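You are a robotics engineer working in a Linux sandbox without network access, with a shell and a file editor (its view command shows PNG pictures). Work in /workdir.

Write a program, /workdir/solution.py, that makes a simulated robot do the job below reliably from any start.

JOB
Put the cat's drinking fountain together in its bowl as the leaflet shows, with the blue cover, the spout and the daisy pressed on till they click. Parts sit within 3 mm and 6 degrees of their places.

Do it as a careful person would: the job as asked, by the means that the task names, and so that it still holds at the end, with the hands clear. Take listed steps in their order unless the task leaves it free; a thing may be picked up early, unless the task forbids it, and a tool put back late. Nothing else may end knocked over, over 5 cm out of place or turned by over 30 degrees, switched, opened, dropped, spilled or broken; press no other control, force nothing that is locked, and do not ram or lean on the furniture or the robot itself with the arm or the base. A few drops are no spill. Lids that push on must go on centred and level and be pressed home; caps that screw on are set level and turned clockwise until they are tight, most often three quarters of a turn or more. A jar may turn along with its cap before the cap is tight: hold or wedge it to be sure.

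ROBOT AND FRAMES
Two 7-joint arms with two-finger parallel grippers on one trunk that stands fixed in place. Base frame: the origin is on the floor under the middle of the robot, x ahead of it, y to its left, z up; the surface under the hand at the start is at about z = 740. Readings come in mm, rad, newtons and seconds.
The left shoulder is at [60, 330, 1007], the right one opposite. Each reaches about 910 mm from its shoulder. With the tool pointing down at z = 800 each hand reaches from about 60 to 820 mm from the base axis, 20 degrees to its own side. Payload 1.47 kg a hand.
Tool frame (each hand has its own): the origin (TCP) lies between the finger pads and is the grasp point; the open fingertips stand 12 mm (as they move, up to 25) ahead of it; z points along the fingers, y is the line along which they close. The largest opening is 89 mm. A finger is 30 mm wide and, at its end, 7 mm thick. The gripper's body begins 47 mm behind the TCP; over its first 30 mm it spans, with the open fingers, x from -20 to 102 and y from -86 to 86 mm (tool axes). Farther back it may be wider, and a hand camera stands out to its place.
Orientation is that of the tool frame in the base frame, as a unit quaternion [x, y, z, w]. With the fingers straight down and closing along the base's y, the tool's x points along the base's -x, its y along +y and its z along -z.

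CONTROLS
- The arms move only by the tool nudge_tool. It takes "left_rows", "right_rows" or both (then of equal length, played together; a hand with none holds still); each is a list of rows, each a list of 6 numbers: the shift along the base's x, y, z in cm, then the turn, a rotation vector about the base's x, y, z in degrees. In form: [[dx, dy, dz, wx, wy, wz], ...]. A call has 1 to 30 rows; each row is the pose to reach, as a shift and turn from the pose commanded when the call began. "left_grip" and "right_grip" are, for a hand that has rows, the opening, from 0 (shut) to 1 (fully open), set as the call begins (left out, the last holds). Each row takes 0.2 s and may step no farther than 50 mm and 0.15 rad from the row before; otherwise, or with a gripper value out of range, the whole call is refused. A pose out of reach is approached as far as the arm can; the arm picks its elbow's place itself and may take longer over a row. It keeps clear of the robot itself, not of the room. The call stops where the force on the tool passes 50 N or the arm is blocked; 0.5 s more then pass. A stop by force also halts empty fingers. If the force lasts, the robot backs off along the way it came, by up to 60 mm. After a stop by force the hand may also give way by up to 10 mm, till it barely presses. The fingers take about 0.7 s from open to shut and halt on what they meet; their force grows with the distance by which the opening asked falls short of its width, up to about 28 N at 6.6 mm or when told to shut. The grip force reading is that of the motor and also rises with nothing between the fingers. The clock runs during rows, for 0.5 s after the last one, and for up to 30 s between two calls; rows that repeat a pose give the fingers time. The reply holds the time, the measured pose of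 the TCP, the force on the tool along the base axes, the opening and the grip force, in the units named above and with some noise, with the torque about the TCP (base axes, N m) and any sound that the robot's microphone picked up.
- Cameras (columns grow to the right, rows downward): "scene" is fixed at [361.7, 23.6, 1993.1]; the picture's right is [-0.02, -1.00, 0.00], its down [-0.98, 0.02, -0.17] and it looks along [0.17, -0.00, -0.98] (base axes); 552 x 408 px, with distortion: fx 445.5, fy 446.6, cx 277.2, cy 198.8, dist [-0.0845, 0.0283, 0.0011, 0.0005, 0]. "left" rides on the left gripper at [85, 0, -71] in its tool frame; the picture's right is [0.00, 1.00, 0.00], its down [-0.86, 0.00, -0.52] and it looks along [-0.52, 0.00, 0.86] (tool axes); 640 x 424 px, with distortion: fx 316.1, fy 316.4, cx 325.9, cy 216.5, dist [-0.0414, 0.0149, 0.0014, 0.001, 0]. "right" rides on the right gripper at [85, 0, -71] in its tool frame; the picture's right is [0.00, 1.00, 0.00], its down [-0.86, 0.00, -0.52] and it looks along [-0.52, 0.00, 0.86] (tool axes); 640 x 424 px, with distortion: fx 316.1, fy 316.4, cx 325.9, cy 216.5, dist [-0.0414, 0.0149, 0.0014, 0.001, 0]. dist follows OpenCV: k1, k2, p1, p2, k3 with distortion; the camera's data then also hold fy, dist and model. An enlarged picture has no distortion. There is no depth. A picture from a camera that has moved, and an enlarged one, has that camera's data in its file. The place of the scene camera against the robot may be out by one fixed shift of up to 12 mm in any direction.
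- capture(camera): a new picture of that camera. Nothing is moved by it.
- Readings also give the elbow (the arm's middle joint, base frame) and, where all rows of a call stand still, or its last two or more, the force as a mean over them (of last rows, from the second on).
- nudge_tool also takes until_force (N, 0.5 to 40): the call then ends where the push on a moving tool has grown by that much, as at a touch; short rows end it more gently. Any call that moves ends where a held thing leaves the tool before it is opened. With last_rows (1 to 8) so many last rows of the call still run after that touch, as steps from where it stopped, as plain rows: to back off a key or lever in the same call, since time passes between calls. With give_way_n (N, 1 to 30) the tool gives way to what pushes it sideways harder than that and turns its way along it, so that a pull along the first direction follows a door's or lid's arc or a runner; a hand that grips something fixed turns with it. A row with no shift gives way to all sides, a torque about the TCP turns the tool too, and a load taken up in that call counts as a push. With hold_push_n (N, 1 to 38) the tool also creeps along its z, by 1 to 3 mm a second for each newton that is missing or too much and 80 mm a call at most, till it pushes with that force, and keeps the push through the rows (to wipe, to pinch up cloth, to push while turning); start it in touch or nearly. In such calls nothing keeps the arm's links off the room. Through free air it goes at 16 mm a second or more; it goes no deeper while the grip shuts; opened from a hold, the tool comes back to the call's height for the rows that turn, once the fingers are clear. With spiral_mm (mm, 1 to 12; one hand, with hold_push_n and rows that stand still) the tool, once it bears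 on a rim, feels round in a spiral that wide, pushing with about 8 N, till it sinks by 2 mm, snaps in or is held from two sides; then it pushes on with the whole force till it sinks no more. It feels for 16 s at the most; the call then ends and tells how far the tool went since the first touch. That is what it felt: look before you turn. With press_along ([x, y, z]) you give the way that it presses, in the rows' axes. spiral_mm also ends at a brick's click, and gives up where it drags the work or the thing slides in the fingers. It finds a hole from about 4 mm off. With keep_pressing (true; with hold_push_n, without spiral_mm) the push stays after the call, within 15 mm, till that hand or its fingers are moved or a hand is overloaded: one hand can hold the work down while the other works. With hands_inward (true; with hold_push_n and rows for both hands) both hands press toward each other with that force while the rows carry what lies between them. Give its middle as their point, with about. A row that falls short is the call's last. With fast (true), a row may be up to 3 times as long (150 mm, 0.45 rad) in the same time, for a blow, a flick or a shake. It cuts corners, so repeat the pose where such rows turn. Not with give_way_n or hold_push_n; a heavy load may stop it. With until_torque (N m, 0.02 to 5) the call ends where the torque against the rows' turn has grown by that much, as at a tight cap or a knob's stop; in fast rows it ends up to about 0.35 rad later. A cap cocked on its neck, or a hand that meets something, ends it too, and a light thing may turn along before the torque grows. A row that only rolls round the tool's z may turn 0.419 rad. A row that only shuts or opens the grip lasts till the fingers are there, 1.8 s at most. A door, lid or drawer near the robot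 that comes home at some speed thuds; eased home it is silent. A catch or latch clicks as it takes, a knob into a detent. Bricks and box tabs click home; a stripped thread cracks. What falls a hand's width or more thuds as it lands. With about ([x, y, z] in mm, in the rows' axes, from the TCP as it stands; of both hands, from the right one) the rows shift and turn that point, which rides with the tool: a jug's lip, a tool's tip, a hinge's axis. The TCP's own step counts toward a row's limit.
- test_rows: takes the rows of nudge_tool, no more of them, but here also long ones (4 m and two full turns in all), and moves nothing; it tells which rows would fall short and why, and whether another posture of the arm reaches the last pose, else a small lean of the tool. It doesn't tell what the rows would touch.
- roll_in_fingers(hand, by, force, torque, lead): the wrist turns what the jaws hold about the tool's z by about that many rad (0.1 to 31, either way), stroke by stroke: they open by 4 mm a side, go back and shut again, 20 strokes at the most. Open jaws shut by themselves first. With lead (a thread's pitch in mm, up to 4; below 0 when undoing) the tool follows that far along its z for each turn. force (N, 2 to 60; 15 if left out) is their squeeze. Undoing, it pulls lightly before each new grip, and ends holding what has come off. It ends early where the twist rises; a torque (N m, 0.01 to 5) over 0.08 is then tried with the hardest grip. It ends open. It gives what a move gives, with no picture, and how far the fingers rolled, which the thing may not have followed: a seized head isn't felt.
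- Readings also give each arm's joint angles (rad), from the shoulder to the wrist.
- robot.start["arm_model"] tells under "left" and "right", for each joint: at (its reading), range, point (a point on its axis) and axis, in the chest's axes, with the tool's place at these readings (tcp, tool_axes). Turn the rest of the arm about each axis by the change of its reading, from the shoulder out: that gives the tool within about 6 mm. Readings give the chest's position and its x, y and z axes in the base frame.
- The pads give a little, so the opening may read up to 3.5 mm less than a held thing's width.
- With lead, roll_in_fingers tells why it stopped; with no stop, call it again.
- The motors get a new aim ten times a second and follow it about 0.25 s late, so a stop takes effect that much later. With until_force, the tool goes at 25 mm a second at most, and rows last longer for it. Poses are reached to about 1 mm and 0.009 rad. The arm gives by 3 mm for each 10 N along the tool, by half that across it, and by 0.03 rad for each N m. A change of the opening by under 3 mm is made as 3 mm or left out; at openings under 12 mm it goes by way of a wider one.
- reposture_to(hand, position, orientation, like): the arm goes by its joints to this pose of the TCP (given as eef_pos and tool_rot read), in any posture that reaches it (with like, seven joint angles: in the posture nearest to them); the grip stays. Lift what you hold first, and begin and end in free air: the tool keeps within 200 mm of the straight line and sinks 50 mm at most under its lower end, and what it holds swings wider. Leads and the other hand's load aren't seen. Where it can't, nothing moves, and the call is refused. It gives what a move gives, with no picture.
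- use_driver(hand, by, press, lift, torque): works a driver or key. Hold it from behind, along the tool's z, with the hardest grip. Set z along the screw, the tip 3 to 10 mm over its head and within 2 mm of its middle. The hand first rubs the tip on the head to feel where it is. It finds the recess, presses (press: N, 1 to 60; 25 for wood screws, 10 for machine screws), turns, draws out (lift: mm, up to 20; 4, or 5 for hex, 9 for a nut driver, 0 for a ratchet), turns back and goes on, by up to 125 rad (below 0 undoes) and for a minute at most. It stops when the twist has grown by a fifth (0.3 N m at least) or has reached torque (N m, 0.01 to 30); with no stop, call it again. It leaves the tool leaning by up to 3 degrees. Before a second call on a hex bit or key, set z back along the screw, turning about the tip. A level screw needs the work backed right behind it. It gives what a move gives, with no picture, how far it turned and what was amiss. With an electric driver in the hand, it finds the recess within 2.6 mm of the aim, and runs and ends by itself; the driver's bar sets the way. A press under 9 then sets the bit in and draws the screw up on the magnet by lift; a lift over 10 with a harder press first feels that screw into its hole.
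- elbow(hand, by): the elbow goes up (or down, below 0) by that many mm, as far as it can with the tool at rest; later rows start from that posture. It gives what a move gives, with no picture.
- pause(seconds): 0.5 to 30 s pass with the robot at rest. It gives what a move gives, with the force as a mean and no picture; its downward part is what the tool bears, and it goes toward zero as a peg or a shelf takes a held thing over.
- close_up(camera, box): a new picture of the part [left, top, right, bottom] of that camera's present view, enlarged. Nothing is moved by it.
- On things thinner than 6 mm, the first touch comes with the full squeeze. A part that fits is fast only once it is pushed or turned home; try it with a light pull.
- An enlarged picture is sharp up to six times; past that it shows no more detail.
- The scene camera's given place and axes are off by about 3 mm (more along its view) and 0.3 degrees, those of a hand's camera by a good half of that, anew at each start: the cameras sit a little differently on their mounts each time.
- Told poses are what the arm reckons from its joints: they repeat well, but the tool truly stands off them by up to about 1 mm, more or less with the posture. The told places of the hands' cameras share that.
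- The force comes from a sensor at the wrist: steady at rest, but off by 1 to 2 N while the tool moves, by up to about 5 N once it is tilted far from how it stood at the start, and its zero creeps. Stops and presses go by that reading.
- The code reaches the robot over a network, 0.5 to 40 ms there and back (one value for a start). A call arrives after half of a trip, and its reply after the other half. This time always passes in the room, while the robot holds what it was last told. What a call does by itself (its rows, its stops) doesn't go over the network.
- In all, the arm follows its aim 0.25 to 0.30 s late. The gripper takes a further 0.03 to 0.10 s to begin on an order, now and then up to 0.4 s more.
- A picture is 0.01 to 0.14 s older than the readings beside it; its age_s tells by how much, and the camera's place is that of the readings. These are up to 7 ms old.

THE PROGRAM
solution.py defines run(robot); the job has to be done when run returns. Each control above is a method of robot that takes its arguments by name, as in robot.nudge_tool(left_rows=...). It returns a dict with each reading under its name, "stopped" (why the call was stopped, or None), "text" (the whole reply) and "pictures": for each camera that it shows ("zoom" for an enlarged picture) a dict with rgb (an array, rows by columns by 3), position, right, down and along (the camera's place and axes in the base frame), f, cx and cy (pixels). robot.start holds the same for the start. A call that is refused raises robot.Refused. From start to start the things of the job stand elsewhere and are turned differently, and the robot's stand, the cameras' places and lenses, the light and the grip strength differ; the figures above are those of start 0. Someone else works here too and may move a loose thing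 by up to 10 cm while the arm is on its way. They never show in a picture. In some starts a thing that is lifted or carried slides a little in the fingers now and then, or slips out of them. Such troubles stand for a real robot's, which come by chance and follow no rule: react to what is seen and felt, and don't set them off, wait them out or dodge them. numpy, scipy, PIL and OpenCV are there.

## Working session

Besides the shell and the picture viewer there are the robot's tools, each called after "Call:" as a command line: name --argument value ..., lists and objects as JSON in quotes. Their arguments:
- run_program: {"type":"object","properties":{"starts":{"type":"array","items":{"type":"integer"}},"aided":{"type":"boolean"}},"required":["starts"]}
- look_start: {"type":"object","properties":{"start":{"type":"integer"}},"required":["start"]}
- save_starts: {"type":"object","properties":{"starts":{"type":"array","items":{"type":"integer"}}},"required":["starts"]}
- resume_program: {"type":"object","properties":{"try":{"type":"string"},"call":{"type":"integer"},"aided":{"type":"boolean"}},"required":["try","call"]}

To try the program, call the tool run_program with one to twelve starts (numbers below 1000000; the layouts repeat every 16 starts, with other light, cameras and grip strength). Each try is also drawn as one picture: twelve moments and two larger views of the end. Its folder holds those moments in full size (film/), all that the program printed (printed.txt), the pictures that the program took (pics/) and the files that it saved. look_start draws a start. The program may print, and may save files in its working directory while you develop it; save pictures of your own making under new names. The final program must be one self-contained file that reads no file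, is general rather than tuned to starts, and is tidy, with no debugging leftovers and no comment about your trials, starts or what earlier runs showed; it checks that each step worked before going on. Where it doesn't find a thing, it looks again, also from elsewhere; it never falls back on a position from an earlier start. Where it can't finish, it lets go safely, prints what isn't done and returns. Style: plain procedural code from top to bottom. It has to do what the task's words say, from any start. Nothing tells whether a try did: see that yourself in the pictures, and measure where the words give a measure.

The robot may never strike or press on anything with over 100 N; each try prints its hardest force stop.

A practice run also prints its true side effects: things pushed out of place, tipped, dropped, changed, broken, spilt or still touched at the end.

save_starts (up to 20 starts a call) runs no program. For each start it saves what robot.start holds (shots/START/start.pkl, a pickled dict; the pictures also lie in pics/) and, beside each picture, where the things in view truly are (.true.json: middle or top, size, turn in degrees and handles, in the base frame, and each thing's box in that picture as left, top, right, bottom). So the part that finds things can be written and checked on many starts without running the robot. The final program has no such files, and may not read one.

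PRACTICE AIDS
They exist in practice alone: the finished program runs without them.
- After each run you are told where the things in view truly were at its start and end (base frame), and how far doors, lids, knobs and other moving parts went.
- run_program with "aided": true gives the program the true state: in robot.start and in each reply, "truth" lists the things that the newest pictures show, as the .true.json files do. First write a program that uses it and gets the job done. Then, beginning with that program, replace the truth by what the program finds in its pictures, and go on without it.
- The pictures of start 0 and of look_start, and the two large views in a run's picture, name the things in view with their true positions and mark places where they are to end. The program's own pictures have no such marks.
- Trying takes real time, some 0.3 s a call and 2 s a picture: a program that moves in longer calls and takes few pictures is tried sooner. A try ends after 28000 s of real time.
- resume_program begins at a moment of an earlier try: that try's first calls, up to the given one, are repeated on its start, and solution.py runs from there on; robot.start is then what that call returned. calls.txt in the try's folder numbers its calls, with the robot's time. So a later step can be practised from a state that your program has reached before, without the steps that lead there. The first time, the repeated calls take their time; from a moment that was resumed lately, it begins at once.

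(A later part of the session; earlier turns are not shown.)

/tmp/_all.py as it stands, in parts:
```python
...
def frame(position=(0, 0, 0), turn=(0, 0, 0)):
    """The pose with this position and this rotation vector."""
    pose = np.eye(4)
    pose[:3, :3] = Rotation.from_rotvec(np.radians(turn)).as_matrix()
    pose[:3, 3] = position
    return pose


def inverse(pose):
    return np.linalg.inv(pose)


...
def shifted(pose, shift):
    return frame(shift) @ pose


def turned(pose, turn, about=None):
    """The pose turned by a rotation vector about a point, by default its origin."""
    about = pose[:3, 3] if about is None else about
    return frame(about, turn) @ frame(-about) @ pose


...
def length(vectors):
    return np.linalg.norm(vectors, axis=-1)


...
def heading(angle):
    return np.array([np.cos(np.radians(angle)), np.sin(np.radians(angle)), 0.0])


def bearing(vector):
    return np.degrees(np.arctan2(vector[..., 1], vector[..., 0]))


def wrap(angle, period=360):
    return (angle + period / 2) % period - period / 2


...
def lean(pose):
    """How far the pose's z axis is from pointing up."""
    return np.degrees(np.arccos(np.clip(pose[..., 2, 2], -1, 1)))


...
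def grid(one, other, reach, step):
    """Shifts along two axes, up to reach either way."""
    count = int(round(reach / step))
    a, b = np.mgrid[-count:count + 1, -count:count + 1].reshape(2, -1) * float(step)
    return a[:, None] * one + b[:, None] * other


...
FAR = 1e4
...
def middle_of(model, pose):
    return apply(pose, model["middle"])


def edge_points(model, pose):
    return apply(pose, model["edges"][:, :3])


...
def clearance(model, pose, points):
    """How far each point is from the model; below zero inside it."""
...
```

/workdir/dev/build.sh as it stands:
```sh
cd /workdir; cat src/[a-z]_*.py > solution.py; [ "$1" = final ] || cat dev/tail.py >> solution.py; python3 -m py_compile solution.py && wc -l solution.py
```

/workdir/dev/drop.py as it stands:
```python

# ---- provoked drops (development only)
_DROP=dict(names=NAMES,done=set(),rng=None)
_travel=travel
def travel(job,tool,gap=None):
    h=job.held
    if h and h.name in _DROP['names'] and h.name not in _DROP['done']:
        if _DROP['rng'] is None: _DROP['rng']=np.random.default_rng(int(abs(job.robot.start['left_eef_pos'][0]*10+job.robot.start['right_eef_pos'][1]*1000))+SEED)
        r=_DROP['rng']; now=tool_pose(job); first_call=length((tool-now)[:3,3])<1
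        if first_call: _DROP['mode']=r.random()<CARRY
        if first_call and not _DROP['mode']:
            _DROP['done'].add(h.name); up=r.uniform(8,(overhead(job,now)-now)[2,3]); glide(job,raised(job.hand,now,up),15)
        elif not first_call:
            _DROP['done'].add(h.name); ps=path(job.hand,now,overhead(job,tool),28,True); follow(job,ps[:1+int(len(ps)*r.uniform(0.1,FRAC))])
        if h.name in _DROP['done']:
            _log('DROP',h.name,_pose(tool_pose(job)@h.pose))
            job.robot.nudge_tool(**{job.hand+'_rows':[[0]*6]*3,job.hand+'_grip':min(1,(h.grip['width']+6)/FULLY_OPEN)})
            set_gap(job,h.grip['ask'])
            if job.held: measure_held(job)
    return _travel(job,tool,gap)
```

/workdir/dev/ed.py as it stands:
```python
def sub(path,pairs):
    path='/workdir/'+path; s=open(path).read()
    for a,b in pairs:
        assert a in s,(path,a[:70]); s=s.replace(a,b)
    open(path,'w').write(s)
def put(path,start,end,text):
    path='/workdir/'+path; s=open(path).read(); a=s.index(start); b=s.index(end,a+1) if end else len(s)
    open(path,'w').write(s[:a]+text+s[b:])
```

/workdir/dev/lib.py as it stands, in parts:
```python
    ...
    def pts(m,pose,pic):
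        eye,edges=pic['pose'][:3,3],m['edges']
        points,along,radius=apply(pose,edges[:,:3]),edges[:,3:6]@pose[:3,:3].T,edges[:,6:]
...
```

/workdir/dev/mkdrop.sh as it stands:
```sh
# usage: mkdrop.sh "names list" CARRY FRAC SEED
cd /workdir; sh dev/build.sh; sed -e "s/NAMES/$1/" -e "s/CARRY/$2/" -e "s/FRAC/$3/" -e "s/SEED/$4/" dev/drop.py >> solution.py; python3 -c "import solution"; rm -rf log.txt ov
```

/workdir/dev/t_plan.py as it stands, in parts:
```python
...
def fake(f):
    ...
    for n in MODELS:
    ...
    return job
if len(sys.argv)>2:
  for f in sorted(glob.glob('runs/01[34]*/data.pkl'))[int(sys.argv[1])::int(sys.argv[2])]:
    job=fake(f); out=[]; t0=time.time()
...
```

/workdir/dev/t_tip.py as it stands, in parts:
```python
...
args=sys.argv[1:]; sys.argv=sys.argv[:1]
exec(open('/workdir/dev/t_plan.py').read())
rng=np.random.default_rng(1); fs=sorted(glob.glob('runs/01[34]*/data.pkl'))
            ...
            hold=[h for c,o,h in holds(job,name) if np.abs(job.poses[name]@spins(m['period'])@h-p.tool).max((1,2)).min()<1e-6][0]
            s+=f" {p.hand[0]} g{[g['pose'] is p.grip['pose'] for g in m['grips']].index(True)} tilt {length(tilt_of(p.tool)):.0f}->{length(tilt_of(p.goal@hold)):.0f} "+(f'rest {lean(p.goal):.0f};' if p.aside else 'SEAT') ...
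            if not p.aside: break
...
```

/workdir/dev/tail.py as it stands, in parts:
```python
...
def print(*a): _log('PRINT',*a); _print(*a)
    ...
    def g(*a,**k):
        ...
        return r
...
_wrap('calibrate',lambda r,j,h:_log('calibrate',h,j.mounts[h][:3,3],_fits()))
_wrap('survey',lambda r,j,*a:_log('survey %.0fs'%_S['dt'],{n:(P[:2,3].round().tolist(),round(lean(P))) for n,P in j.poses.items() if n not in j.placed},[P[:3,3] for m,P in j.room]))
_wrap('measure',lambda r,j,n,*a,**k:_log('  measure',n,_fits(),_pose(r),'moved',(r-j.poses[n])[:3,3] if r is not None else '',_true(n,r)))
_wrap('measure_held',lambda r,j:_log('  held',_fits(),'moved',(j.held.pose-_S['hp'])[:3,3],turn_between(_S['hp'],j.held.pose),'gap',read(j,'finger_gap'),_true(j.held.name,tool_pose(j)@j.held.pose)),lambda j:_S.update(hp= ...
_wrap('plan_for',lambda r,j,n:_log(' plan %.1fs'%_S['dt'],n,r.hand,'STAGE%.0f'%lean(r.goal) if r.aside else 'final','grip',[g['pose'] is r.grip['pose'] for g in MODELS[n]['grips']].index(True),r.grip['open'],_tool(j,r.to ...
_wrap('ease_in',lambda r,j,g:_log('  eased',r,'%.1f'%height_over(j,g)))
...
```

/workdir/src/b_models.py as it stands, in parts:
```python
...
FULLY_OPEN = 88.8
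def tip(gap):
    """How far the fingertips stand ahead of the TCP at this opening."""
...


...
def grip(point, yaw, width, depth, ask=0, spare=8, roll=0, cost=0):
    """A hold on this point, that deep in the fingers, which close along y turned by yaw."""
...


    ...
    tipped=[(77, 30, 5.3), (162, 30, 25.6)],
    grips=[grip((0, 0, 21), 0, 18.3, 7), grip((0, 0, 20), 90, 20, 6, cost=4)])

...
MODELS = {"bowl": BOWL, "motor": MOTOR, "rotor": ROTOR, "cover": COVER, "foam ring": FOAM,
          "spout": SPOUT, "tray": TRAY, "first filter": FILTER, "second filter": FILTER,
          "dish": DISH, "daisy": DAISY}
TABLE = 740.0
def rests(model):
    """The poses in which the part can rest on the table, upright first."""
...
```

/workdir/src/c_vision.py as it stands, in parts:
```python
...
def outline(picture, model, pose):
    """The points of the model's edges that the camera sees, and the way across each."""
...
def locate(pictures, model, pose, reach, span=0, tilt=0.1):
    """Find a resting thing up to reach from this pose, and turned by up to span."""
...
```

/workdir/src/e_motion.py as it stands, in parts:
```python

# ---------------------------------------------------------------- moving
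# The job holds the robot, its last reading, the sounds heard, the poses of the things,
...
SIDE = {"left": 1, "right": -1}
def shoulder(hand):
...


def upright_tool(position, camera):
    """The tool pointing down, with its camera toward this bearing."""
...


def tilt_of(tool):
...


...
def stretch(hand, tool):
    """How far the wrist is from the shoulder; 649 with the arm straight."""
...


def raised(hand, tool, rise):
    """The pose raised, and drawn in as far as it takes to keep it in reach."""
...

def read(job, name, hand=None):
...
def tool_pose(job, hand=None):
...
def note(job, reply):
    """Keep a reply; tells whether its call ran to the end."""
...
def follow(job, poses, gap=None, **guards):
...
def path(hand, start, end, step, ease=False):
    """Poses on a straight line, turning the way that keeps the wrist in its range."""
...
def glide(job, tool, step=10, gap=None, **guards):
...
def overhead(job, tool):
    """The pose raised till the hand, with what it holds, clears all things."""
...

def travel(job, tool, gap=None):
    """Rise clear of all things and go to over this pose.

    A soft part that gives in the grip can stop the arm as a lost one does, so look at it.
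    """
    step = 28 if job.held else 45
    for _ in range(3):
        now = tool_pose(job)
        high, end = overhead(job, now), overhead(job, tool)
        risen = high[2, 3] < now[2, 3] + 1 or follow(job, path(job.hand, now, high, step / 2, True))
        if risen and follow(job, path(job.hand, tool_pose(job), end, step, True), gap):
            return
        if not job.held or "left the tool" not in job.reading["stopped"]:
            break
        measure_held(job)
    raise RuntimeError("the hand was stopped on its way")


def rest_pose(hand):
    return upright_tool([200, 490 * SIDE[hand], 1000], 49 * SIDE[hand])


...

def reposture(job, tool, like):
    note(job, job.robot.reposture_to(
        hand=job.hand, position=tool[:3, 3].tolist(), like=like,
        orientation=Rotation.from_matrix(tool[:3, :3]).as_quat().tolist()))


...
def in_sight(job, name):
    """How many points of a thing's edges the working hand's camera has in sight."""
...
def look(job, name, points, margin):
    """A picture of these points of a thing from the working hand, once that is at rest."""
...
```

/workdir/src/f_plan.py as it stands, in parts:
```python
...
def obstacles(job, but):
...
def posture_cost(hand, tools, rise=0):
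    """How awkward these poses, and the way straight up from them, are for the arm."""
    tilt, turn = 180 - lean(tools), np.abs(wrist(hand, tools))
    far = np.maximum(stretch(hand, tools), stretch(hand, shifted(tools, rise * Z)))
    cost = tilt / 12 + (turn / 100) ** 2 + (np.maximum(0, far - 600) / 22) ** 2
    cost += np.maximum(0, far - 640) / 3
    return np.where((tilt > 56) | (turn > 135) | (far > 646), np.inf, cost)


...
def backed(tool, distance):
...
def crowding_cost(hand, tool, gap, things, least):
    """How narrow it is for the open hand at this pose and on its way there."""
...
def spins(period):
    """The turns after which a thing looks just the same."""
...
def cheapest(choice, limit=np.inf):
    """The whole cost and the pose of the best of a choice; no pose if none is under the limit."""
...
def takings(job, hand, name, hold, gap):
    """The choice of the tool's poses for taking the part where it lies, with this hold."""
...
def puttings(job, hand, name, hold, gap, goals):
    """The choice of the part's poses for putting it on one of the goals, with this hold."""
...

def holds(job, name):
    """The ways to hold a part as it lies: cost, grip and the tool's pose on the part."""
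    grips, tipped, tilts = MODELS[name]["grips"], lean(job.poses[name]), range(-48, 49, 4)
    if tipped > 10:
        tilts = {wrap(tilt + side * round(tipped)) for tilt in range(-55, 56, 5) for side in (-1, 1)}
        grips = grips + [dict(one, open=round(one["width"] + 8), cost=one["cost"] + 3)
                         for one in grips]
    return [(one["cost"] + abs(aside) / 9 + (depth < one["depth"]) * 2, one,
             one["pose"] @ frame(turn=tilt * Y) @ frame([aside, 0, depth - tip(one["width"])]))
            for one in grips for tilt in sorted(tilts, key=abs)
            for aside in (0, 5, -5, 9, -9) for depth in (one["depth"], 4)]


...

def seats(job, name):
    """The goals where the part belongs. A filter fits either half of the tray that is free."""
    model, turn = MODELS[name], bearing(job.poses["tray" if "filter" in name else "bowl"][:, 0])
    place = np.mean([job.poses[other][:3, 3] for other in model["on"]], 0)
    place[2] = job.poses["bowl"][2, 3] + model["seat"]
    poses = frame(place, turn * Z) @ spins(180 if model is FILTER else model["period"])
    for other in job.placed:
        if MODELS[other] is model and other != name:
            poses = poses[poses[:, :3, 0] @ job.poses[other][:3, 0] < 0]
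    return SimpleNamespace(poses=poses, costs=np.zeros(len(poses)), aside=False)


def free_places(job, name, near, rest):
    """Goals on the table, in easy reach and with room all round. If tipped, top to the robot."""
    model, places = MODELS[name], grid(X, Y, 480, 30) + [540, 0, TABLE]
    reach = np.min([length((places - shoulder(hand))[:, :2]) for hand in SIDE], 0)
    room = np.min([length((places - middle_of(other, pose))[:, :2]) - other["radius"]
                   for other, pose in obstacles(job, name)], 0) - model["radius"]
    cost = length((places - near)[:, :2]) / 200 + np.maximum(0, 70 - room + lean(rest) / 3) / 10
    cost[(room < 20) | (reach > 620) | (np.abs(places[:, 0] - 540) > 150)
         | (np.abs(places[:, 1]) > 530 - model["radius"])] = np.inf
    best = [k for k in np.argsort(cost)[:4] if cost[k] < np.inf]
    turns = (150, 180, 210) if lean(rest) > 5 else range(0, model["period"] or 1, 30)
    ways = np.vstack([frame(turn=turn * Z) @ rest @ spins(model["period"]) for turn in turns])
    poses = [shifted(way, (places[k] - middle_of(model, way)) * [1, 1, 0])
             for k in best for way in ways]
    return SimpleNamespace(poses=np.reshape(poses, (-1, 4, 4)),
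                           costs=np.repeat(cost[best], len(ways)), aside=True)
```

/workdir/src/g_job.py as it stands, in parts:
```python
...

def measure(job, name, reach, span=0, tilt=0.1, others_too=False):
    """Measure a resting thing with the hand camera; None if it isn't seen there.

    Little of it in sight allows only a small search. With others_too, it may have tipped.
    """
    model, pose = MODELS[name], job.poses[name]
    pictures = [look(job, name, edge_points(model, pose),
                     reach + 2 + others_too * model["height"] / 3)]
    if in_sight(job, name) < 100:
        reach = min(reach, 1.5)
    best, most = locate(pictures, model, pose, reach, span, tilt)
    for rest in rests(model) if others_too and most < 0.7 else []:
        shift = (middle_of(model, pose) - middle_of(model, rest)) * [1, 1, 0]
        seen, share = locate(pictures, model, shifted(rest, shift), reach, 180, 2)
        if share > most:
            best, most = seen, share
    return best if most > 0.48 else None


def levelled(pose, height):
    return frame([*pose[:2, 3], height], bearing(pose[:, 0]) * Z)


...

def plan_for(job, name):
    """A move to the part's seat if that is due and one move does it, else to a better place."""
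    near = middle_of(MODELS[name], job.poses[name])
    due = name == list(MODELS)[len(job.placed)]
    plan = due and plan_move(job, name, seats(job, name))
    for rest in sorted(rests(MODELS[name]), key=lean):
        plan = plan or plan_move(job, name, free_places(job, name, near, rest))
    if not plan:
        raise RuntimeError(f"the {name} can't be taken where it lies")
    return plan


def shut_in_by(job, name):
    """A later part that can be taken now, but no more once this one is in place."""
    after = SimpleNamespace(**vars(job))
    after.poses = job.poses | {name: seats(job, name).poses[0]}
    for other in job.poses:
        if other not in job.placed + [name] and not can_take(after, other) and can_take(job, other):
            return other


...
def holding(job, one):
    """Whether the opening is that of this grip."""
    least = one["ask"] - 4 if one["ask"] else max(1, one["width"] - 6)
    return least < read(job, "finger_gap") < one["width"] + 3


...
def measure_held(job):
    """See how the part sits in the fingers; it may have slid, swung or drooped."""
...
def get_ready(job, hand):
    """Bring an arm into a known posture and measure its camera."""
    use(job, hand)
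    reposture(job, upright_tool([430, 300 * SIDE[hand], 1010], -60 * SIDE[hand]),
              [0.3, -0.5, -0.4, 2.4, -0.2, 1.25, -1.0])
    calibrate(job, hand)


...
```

```bash
cd /workdir && cat > /tmp/e.py <<'EOF'
exec(open('/workdir/dev/ed.py').read())
# planner
sub('src/f_plan.py',[('''    cost = tilt / 12 + (turn / 100) ** 2 + (np.maximum(0, far - 600) / 22) ** 2
    cost += np.maximum(0, far - 640) / 3
    return np.where((tilt > 56) | (turn > 135) | (far > 646), np.inf, cost)
''','''    near = np.minimum(stretch(hand, tools), stretch(hand, shifted(tools, 110 * Z)))
    cost = tilt / 12 + (turn / 100) ** 2 + (np.maximum(0, far - 600) / 22) ** 2
    cost += np.maximum(0, far - 640) / 3 + np.maximum(0, 240 - near) / 20
    return np.where((tilt > 56) | (turn > 135) | (far > 646) | (near < 180), np.inf, cost)
''')])
put('src/f_plan.py','def holds(job, name):','def seats(job, name):','''def pinches(model, pose):
    """Grips on the middle of a small part from all sides, however it lies."""
    middle, grips = middle_of(model, pose), []
    for yaw in range(0, 360, 15):
        across = np.abs((edge_points(model, pose) - middle) @ heading(yaw + 90))
        width = 2 * np.ceil(np.max(across + model["edges"][:, 6]))
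        one = grip(middle, yaw, width, 4, (width - 10) * model.get("soft", 0), 4, cost=width / 10)
        if one["open"] < FULLY_OPEN:
            grips.append(dict(one, pose=inverse(pose) @ one["pose"]))
    return grips


def holds(job, name, anyhow=False):
    """The ways to hold a part as it lies: cost, grip and the tool's pose on the part."""
    model, tipped = MODELS[name], round(lean(job.poses[name]))
    grips, tilts = model["grips"], range(-48, 49, 4)
    if anyhow:
        grips, tilts = pinches(model, job.poses[name]), range(-48, 49, 12)
    elif tipped > 10:
        tilts = {wrap(tilt + side * tipped) for tilt in range(-55, 56, 5) for side in (-1, 1)}
        grips = grips + model.get("spare_grips", [])
        grips += [dict(one, open=round(one["width"] + 8), cost=one["cost"] + 3) for one in grips]
    return [(one["cost"] + abs(aside) / 9 + (depth < one["depth"]) * 2, one,
             one["pose"] @ frame(turn=tilt * Y) @ frame([aside, 0, depth - tip(one["width"])]))
            for one in grips for tilt in sorted(tilts, key=abs)
            for aside in (0, 5, -5, 9, -9) for depth in {one["depth"], 4}]


def can_take(job, name):
    return any(cheapest(takings(job, hand, name, hold, one["open"]))[1] is not None
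               for _, one, hold in holds(job, name) for hand in SIDE)


def plan_move(job, name, goals, anyhow=False):
    """The best hand, grip and taking pose for moving a part to one of the goals, or None."""
    ways, best, least = [], None, np.inf
    for cost, one, hold in holds(job, name, anyhow) if len(goals.poses) else []:
        for hand in SIDE:
            taking = takings(job, hand, name, hold, one["open"])
            if taking.costs.min() < np.inf:
                putting = puttings(job, hand, name, hold, one["open"], goals)
                bound = cost + taking.costs.min() + putting.costs.min()
                ways.append((bound, cost, hand, one, taking, putting))
    for bound, cost, hand, one, taking, putting in sorted(ways, key=first):
        if bound >= least - 0.2:
            break
        to_take, tool = cheapest(taking, least - cost - putting.costs.min())
        to_put, goal = cheapest(putting, least - cost - to_take) if tool is not None else (0, None)
        if goal is not None:
            least = cost + to_take + to_put
            best = SimpleNamespace(hand=hand, grip=one, tool=tool, goal=goal, aside=goals.aside)
    return best


''')
put('src/f_plan.py','def free_places(job, name, near, rest):',None,'''def free_places(job, name, near, rest):
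    """Goals on the table, in easy reach and with room all round.

    A part that still lies tipped needs more room, and gets its top toward or away from the robot.
    """
    model, places, tipped = MODELS[name], grid(X, Y, 480, 30) + [540, 0, TABLE], lean(rest) > 5
    reach = np.min([length((places - shoulder(hand))[:, :2]) for hand in SIDE], 0)
    room = np.min([length((places - middle_of(other, pose))[:, :2]) - other["radius"]
                   for other, pose in obstacles(job, name)], 0) - model["radius"]
    cost = length((places - near)[:, :2]) / 200 + np.maximum(0, 70 + 30 * tipped - room) / 10
    cost[(room < 20) | (reach > 620) | (np.abs(places[:, 0] - 540) > 150)
         | (np.abs(places[:, 1]) > 530 - model["radius"])] = np.inf
    best = [k for k in np.argsort(cost)[:4] if cost[k] < np.inf]
    turns = (-30, 0, 30, 150, 180, 210) if tipped else range(0, model["period"] or 1, 30)
    ways = np.vstack([frame(turn=turn * Z) @ rest @ spins(model["period"]) for turn in turns])
    poses = [shifted(way, (places[k] - middle_of(model, way)) * [1, 1, 0])
             for k in best for way in ways]
    return SimpleNamespace(poses=np.reshape(poses, (-1, 4, 4)),
                           costs=np.repeat(cost[best], len(ways)), aside=True)
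''')
sub('src/b_models.py',[('''    grips=[grip((0, 0, 21), 0, 18.3, 7), grip((0, 0, 20), 90, 20, 6, cost=4)])''',
'''    grips=[grip((0, 0, 21), 0, 18.3, 7), grip((0, 0, 20), 90, 20, 6, cost=4)],
    spare_grips=[grip((0, 0, 8), yaw, 10.9, 6, cost=4) for yaw in (0, 30)])''')])
# job
sub('src/g_job.py',[('''        plan = plan or plan_move(job, name, free_places(job, name, near, rest))
    if not plan:
''','''        plan = plan or plan_move(job, name, free_places(job, name, near, rest))
    for rest in sorted(rests(model), key=lambda rest: -np.max(rest[2] @ spins(model["period"]) @ up)):
        plan = plan or plan_move(job, name, free_places(job, name, near, rest), anyhow=True)
    if not plan:
'''),('''    near = middle_of(MODELS[name], job.poses[name])
    due =''','''    model, up = MODELS[name], job.poses[name][2] * [1, 1, 1, 0]
    near = middle_of(model, job.poses[name])
    due ='''),('''    for rest in sorted(rests(MODELS[name]), key=lean):
        plan = plan''','''    for rest in sorted(rests(model), key=lean):
        plan = plan''')])
EOF
python3 /tmp/e.py; cat dev/t_spot.py | head -20
cat > dev/t_tip2.py <<'EOF'
import sys,time
args=sys.argv[1:]; sys.argv=sys.argv[:1]
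exec(open('/workdir/dev/t_plan.py').read())
N=int(args[0]); rng=np.random.default_rng(int(args[1])); fs=sorted(glob.glob('runs/01[34]*/data.pkl'))
bases=[fake(f) for f in fs[int(args[1])%4::4]]
_pm=plan_move
def plan_move(job,name,goals,anyhow=False):
    p=_pm(job,name,goals,anyhow)
    if p: p.anyhow=anyhow
    return p
for name in args[2:]:
  name,_,where=name.partition(':'); name=[n for n in MODELS if n.startswith(name)][0]; m=MODELS[name]
  for i in range(N):
        base=bases[i%len(bases)]
        job=SimpleNamespace(**vars(base)); job.poses=dict(base.poses); job.placed=['bowl']; t=time.time()
        for n in list(MODELS)[1:]:
            if n==name: break
            job.poses[n]=seats(job,n).poses[0]; job.placed.append(n)
        R=rests(m); bowl=job.poses['bowl'][:3,3]
        while True:
            rest=R[rng.choice(len(R),p=np.array([1,3,1,1][:len(R)])/sum([1,3,1,1][:len(R)]))]
            s=rng.uniform(0,0.7); c=base.poses[name][:3,3]*(1-s)+s*bowl+rng.normal(0,45,3)
            if where: c=bowl+rng.uniform(-70,70,3)
            P=frame(c*[1,1,0]+(8.2*Z if where else 0),rng.uniform(0,360)*Z)@rest; pts=edge_points(m,P); mid=middle_of(m,P)
            r=length((mid-bowl)[:2])
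            if (r>75 if where else r<92): continue
            if min(np.min(clearance(o,p,pts[pts[:,2]>753*bool(where)])-m['edges'][pts[:,2]>753*bool(where),6]*(not where)) for o,p in obstacles(job,name))>0.5: break
        job.poses[name]=P; s=f'{name} {lean(rest):.0f} at {mid[:2].round()} r {r:.0f}:'
        for _ in range(5):
            try: p=plan_for(job,name)
            except RuntimeError: s+=' FAIL'; break
            hold=[h for c,o,h in holds(job,name,p.anyhow) if np.abs(job.poses[name]@spins(m['period'])@h-p.tool).max((1,2)).min()<1e-6][0]
            s+=f" {p.hand[0]} {'PINCH' if p.anyhow else ''}w{p.grip['width']:.0f} {length(tilt_of(p.tool)):.0f}->{length(tilt_of(p.goal@hold)):.0f} "+(f'rest {lean(p.goal):.0f};' if p.aside else 'SEAT'); job.poses[name]=p.goal; job.hand=p.hand
            if not p.aside: break
        else: s+=' LOOP'
        print(s,'%.0fs'%(time.time()-t),flush=True)
EOF
(timeout 560 python3 dev/t_tip2.py 10 0 rotor motor > /tmp/a.txt 2>&1 &) ; timeout 560 python3 dev/t_tip2.py 8 1 cover spout daisy > /tmp/b.txt 2>&1; sleep 5; cat /tmp/a.txt /tmp/b.txt
```

```text
exec(open('/workdir/dev/lib.py').read())
import time
NAMES={'bowl':'fountain bowl','dish':'drinking dish','tray':'filter tray','first filter':'carbon filter','second filter':'carbon filter','daisy':'plastic daisy','foam ring':'foam ring','motor':'cordless pump motor','cover':'rotor cover','spout':'riser spout','rotor':'pump rotor'}
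def true_pose(t):
    T=frame([t['centre'][0],t['centre'][1],t['foot_top_z'][0]],Z*t['yaw'])
    return T@frame([-42,0,0]) if 'carbon' in t['name'] else T
_m=match_at; LOG=[]
def match_at(view,shares,model,rests,spot):
    r=_m(view,shares,model,rests,spot); LOG.append((model,r)); return r
if __name__=='__main__':
  for f in sorted(glob.glob('runs/01[345]*/data.pkl'))[int(sys.argv[1])::int(sys.argv[2])]:
    d=pickle.load(open(f,'rb')); T=d['truth']+[t for t in d['start']['truth'] if 'bowl' in t['name']]; t0=time.time(); LOG.clear()
    view=plan_view([as_picture(t,camera_pose(t)) for t in d['tiles']])
    found,room=spot_things(view,{n:[frame(TABLE*Z)] for n in MODELS},[])
    out=[]; E={}
    for n,P in found.items():
        t=min([t for t in T if t['name']==NAMES[n]],key=lambda t:length((P-true_pose(t))[:2,3])); E[n]=(P-true_pose(t))[:2,3],wrap(bearing(P[:,0])-t['yaw'],MODELS[n]['period'] or 1e-3)
    b=np.median([e[0] for e in E.values()],0)
    for n in NAMES:
        if n not in found: out.append(n[:3]+' MISSING'); continue
rotor 162 at [ 370. -128.] r 289: l w11 35->50 rest 77; r w20 55->22 SEAT 11s
rotor 77 at [462. 170.] r 182: l w20 35->42 rest 0; l w18 0->0 SEAT 6s
rotor 77 at [495. 161.] r 148: l w20 55->22 SEAT 3s
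rotor 77 at [656. 204.] r 157: l w20 55->22 SEAT 3s
rotor 0 at [561. -94.] r 117: l w18 4->4 SEAT 4s
rotor 77 at [463. 157.] r 177: l PINCHw32 0->0 rest 77; l w20 55->22 SEAT 13s
rotor 77 at [527.  83.] r 105: r PINCHw32 12->12 rest 77; r w20 35->42 rest 0; l w18 0->0 SEAT 20s
rotor 77 at [664. 176.] r 131: l PINCHw32 0->0 rest 77; l w20 25->52 rest 0; l w18 0->0 SEAT 14s
rotor 0 at [529. -71.] r 123: l w18 0->0 SEAT 2s
rotor 162 at [479.  46.] r 160: l w11 41->55 rest 77; l w20 55->22 SEAT 11s
motor 90 at [512. 205.] r 237: r w40 55->35 SEAT 3s
motor 180 at [793. 280.] r 243: l w40 50->40 rest 90; l w40 0->0 rest 90; l w40 0->0 rest 90; l w40 0->0 rest 90; l w40 0->0 rest 90; LOOP 13s
motor 180 at [472. 180.] r 177: l w40 50->40 rest 90; r w40 55->35 SEAT 4s
motor 0 at [714. 137.] r 121: l w40 0->0 SEAT 1s
motor 90 at [624. 159.] r 159: l w40 55->35 SEAT 1s
motor 90 at [761. 196.] r 162: l w40 5->5 rest 90; l w40 45->45 rest 0; l w50 0->0 SEAT 6s
motor 0 at [501. 115.] r 130: r w40 12->12 SEAT 3s
cover 90 at [794. -73.] r 179: r w30 18->10 rest 90; r w30 35->55 rest 0; l w30 0->0 SEAT 6s
cover 129 at [600. 254.] r 157: l w30 12->44 rest 90; l w30 35->55 rest 0; l w30 0->0 SEAT 4s
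cover 90 at [512.  96.] r 152: l w30 0->0 rest 90; l w30 0->0 rest 90; l w30 0->0 rest 90; l w30 0->0 rest 90; l w30 0->0 rest 90; LOOP 16s
cover 0 at [733.  50.] r 114: l w30 4->4 SEAT 5s
cover 90 at [ 823. -103.] r 218: r w30 30->0 rest 90; r w30 55->35 SEAT 3s
cover 90 at [615. 224.] r 125: l w30 30->0 rest 90; l w30 55->35 SEAT 6s
cover 129 at [573. 105.] r 119: l w30 25->14 rest 90; r w30 55->35 SEAT 4s
cover 90 at [758.  75.] r 148: l w30 21->15 rest 90; l w30 55->35 SEAT 4s
spout 0 at [699. -93.] r 115: r w16 0->0 SEAT 0s
spout 91 at [567. -84.] r 195: r w16 35->56 SEAT 1s
spout 91 at [ 642. -174.] r 175: l w16 55->36 SEAT 1s
spout 91 at [ 546. -160.] r 181: l w16 55->36 SEAT 1s
spout 0 at [760. -82.] r 154: r w16 12->12 SEAT 0s
spout 91 at [520. -22.] r 165: l w16 40->51 SEAT 1s
spout 0 at [ 659. -165.] r 168: r w16 0->0 SEAT 0s
spout 91 at [ 700. -119.] r 138: r w16 0->0 rest 91; r w16 35->56 SEAT 2s
daisy 80 at [671. 118.] r 125: l PINCHw40 0->0 rest 80; l w55 25->55 SEAT 15s
daisy 0 at [537. -27.] r 158: l w55 0->0 SEAT 0s
daisy 48 at [750.  70.] r 139: l w55 22->38 SEAT 1s
daisy 80 at [ 557. -207.] r 220: l w55 25->55 SEAT 1s
daisy 48 at [645. 120.] r 121: r w55 22->48 SEAT 5s
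daisy 166 at [576. -15.] r 127: l w55 18->10 rest 166; r w55 30->56 rest 80; r w55 25->55 SEAT 14s
daisy 48 at [736.  73.] r 129: l PINCHw56 8->8 rest 48; l w55 50->2 SEAT 19s
daisy 48 at [ 612. -143.] r 144: r w55 5->53 SEAT 2s
```

```bash
cd /workdir && cat > /tmp/e.py <<'EOF'
exec(open('/workdir/dev/ed.py').read())
put('src/f_plan.py','def free_places(job, name, near, rest):',None,'''def righting_cost(job, name, pose):
    """How awkward it is to take a tipped part with the hand leaning toward its top."""
    model, top = MODELS[name], bearing(pose[:3, 2])
    if lean(pose) < 5:
        return 0.0
    gap = model["grips"][0]["open"]
    tool = turned(upright_tool(middle_of(model, pose), top + 180), 50 * heading(top + 90))
    tool = backed(tool, tip(gap) - 4)
    cost, hand = min((float(posture_cost(hand, tool)), hand) for hand in SIDE)
    return cost + crowding_cost(hand, tool, gap, obstacles(job, name), 2) if cost < np.inf else cost


def free_places(job, name, near, rest):
    """Goals on the table for resting this way, in easy reach and with room all round."""
    model, places, tipped = MODELS[name], grid(X, Y, 480, 30) + [540, 0, TABLE], lean(rest) > 5
    reach = np.min([length((places - shoulder(hand))[:, :2]) for hand in SIDE], 0)
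    room = np.min([length((places - middle_of(other, pose))[:, :2]) - other["radius"]
                   for other, pose in obstacles(job, name)], 0) - model["radius"]
    cost = length((places - near)[:, :2]) / 200 + np.maximum(0, 70 + 30 * tipped - room) / 10
    cost[(room < 20) | (reach > 620) | (np.abs(places[:, 0] - 540) > 150)
         | (np.abs(places[:, 1]) > 530 - model["radius"])] = np.inf
    goals, alike = [], spins(model["period"])
    for k in np.argsort(cost)[:4]:
        for turn in range(0, 360 if tipped else model["period"] or 1, 30):
            pose = frame(turn=turn * Z) @ rest
            pose = shifted(pose, (places[k] - middle_of(model, pose)) * [1, 1, 0])
            goals.append((cost[k] + righting_cost(job, name, pose), pose @ alike))
    goals = sorted(goals, key=first)[:16 if tipped else None]
    return SimpleNamespace(poses=np.vstack([poses for _, poses in goals]), aside=True,
                           costs=np.repeat([cost for cost, _ in goals], len(alike)))
''')
sub('src/f_plan.py',[('holds(job, name, anyhow) if len(goals.poses) else []:','holds(job, name, anyhow):')])
put('src/g_job.py','def plan_for(job, name):','def shut_in_by(job, name):','''def plan_for(job, name):
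    """A move to the part's seat if that is due and one move does it, else to a better place.

    There it is to rest as upright as it can. If no grip of its own fits, it is moved as it lies.
    """
    model, pose = MODELS[name], job.poses[name]
    plan = name == list(MODELS)[len(job.placed)] and plan_move(job, name, seats(job, name))
    for anyhow in (False, True):
        for rest in sorted(rests(model), key=lambda rest: abs(lean(rest) - anyhow * lean(pose))):
            plan = plan or plan_move(
                job, name, free_places(job, name, middle_of(model, pose), rest), anyhow)
    if not plan:
        raise RuntimeError(f"the {name} can't be taken where it lies")
    return plan


''')
put('src/g_job.py','def measure(job, name','def levelled(','''def measure(job, name, reach, span=0, tilt=0.1, others_too=False):
    """Measure a resting thing with the hand camera; None if it isn't seen there.

    Little of it in sight allows only a small search. With others_too it may rest another
    way, and that way wins which explains the most edges.
    """
    model, pose = MODELS[name], job.poses[name]
    pictures = [look(job, name, edge_points(model, pose),
                     reach + 2 + others_too * model["height"] / 3)]
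    if in_sight(job, name) < 100 and not others_too:
        reach = min(reach, 1.5)
    fits = [locate(pictures, model, pose, reach, span, tilt)]
    if others_too and (fits[0][1] < 0.7 or name in job.last_seen):
        for rest in rests(model):
            shift = (middle_of(model, pose) - middle_of(model, rest)) * [1, 1, 0]
            fits.append(locate(pictures, model, shifted(rest, shift), reach, 180, 2))
    pose, share = max(fits, key=lambda one: (one[1] - 0.48) * len(
        outline(pictures[0], model, one[0])[0]) ** 0.7 - (one[1] <= 0.48) * FAR)
    return pose if share > 0.48 else None


''')
sub('src/g_job.py',[('''    least = one["ask"] - 4 if one["ask"] else max(1, one["width"] - 6)
    return least < read(job, "finger_gap") < one["width"] + 3
''','''    return max(1, one["ask"] - 4) < read(job, "finger_gap") < one["width"] + 3
'''),('''    reposture(job, upright_tool([430, 300 * SIDE[hand], 1010], -60 * SIDE[hand]),
              [0.3, -0.5, -0.4, 2.4, -0.2, 1.25, -1.0])
''','''    unwind(job)
''')])
put('src/e_motion.py','def travel(job, tool','def rest_pose(','''def unwind(job):
    """Bring the arm, from high over the table, into a posture that is far from its limits."""
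    tool = upright_tool([430, 300 * SIDE[job.hand], 1010], -60 * SIDE[job.hand])
    note(job, job.robot.reposture_to(
        hand=job.hand, position=tool[:3, 3].tolist(), like=[0.3, -0.5, -0.4, 2.4, -0.2, 1.25, -1.0],
        orientation=Rotation.from_matrix(tool[:3, :3]).as_quat().tolist()))


def travel(job, tool, gap=None):
    """Rise clear of all things and go to over this pose.

    A soft part that gives in the grip can stop the arm as a lost one does, so look at it.
    """
    step = 28 if job.held else 45
    for go in range(3):
        now = tool_pose(job)
        high, end = overhead(job, now), overhead(job, tool)
        risen = high[2, 3] < now[2, 3] + 1 or follow(job, path(job.hand, now, high, step / 2, True))
        if risen and follow(job, path(job.hand, tool_pose(job), end, step, True), gap):
            if go or length((tool_pose(job) - end)[:3, 3]) < 10:
                return
            glide(job, raised(job.hand, tool_pose(job), 80))
            unwind(job)
        elif job.held and "left the tool" in job.reading["stopped"]:
            measure_held(job)
        else:
            break
    raise RuntimeError("the hand was stopped on its way")


''')
put('src/e_motion.py','def reposture(job, tool, like):','# ------','')
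EOF
python3 /tmp/e.py; sed -n '/^def use/,/^def whole_view/p' src/e_motion.py
(timeout 570 python3 dev/t_tip2.py 10 0 motor rotor:in  > /tmp/a.txt 2>&1 &) ; timeout 570 python3 dev/t_tip2.py 6 1 cover cover:in spout:in foam > /tmp/b.txt 2>&1; sleep 5; cat /tmp/a.txt /tmp/b.txt
```

```text
def use(job, hand):
    """Work with this hand, with the other one out of the way."""
    if hand != job.hand:
        park(job)
    job.hand = hand


# ---------------------------------------------------------------- looking

def whole_view(job, camera, pose, others=()):
motor 90 at [613. 162.] r 163: l w40 0->0 rest 90; r w40 55->35 SEAT 5s
motor 180 at [675. 217.] r 126: l w50 55->35 rest 90; l w50 45->45 rest 0; l w50 0->0 SEAT 6s
motor 90 at [426. 315.] r 296: r w40 55->35 SEAT 3s
motor 90 at [682. 194.] r 153: l w50 55->35 rest 0; l w50 0->0 SEAT 3s
motor 90 at [629. 161.] r 161: l w40 55->35 SEAT 2s
motor 90 at [708. 191.] r 120: l w40 0->0 rest 90; l w40 55->35 SEAT 6s
motor 90 at [428. 350.] r 321: l w40 35->55 rest 0; l w50 0->0 SEAT 3s
motor 90 at [705. 154.] r 128: l PINCHw38 36->54 rest 90; l w40 55->35 SEAT 8s
motor 90 at [512. 205.] r 237: r w40 55->35 SEAT 3s
motor 180 at [793. 280.] r 243: l w40 50->40 rest 90; l w40 55->35 SEAT 4s
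rotor 77 at [667.  26.] r 45: r PINCHw32 36->36 rest 77; r w20 55->22 SEAT 20s
rotor 162 at [606.  52.] r 54: l PINCHw26 18->0 rest 162; l w11 35->50 rest 77; l w20 55->22 SEAT 68s
rotor 0 at [587. 104.] r 43: l w20 16->16 SEAT 8s
rotor 0 at [626. 108.] r 58: r w18 20->20 SEAT 7s
rotor 0 at [630. -47.] r 47: l w20 24->24 SEAT 8s
rotor 77 at [629.  58.] r 42: l PINCHw32 24->24 rest 77; l w20 55->22 SEAT 19s
rotor 162 at [677. 112.] r 49: r w11 31->0 rest 162; l w11 35->50 rest 77; l w20 55->22 SEAT 47s
rotor 0 at [669.  48.] r 39: r w18 24->24 SEAT 6s
rotor 0 at [672. -38.] r 57: r PINCHw20 12->12 rest 0; r w18 0->0 SEAT 21s
rotor 162 at [569.  85.] r 62: l w11 20->18 rest 162; l w11 35->50 rest 77; l w20 55->22 SEAT 40s
cover 90 at [794. -73.] r 179: r w30 18->10 rest 90; l w30 55->35 SEAT 4s
cover 129 at [600. 254.] r 157: l w30 12->44 rest 90; l w30 55->35 SEAT 4s
cover 90 at [512.  96.] r 152: l w30 0->0 rest 90; r w30 55->35 SEAT 5s
cover 0 at [733.  50.] r 114: l w30 4->4 SEAT 5s
cover 90 at [ 823. -103.] r 218: r w30 30->0 rest 90; r w30 55->35 SEAT 3s
cover 90 at [615. 224.] r 125: l w30 30->0 rest 90; l w30 55->35 SEAT 5s
cover 90 at [670. -35.] r 53: l PINCHw40 24->24 rest 90; l w30 55->35 SEAT 33s
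cover 90 at [609.  54.] r 50: FAIL 34s
cover 90 at [678.  -9.] r 49: FAIL 38s
cover 129 at [659.  35.] r 46: FAIL 43s
cover 90 at [580.   8.] r 51: FAIL 47s
cover 129 at [603. 146.] r 54: FAIL 34s
spout 0 at [645.  51.] r 53: l w16 4->4 SEAT 4s
spout 0 at [690. 117.] r 62: l w16 8->8 SEAT 8s
spout 0 at [598.  11.] r 34: r w16 0->0 SEAT 7s
spout 0 at [590.  39.] r 56: l w16 8->8 SEAT 3s
spout 0 at [582.  -8.] r 48: r w16 4->4 SEAT 4s
spout 91 at [616. 137.] r 40: FAIL 11s
foam ring 90 at [480. -41.] r 155: r w58 45->55 rest 0; l w58 0->0 SEAT 6s
foam ring 90 at [446. 119.] r 185: l w58 38->55 rest 0; l w58 0->0 SEAT 6s
foam ring 90 at [472.  84.] r 179: l w58 55->35 rest 0; r w58 0->0 SEAT 5s
foam ring 90 at [758.   3.] r 128: l w58 30->0 rest 90; r w58 55->35 rest 0; r w58 0->0 SEAT 11s
foam ring 90 at [ 441. -154.] r 244: l w58 55->35 rest 0; r w58 0->0 SEAT 6s
foam ring 0 at [516. 216.] r 163: l w58 0->0 SEAT 0s
```

```bash
cd /workdir && cat > /tmp/e.py <<'EOF'
exec(open('/workdir/dev/ed.py').read())
sub('src/g_job.py',[('''    pose, share = max(fits, key=lambda one: (one[1] - 0.48) * len(
        outline(pictures[0], model, one[0])[0]) ** 0.7 - (one[1] <= 0.48) * FAR)
    return pose if share > 0.48 else None
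''','''    good = [((share - 0.48) * len(outline(pictures[0], model, seen)[0]), seen)
            for seen, share in fits if share > 0.48]
    return max(good, key=first, default=(0, None))[1]
''')])
sub('dev/tail.py',[("'grip',[g['pose'] is r.grip['pose'] for g in MODELS[n]['grips']].index(True),","'grip',([g['pose'] is r.grip['pose'] for g in MODELS[n]['grips']]+[True]).index(True),'w',r.grip['width'],")])
sub('dev/tail.py',[("""{n:(P[:2,3].round().tolist(),round(lean(P))) for n,P in j.poses.items() if n not in j.placed},[P[:3,3] for m,P in j.room]))""",
"""' '.join(f"{n[:4]}{middle_of(MODELS[n],P)[:2].round()}{round(lean(P)) or ''}" for n,P in sorted(j.poses.items(),key=lambda t:list(MODELS).index(t[0])) if n not in j.placed)))""")])
EOF
python3 /tmp/e.py; sh dev/mkdrop.sh "list(MODELS)" 0.3 0.5 0
```

```text
1772 solution.py
```

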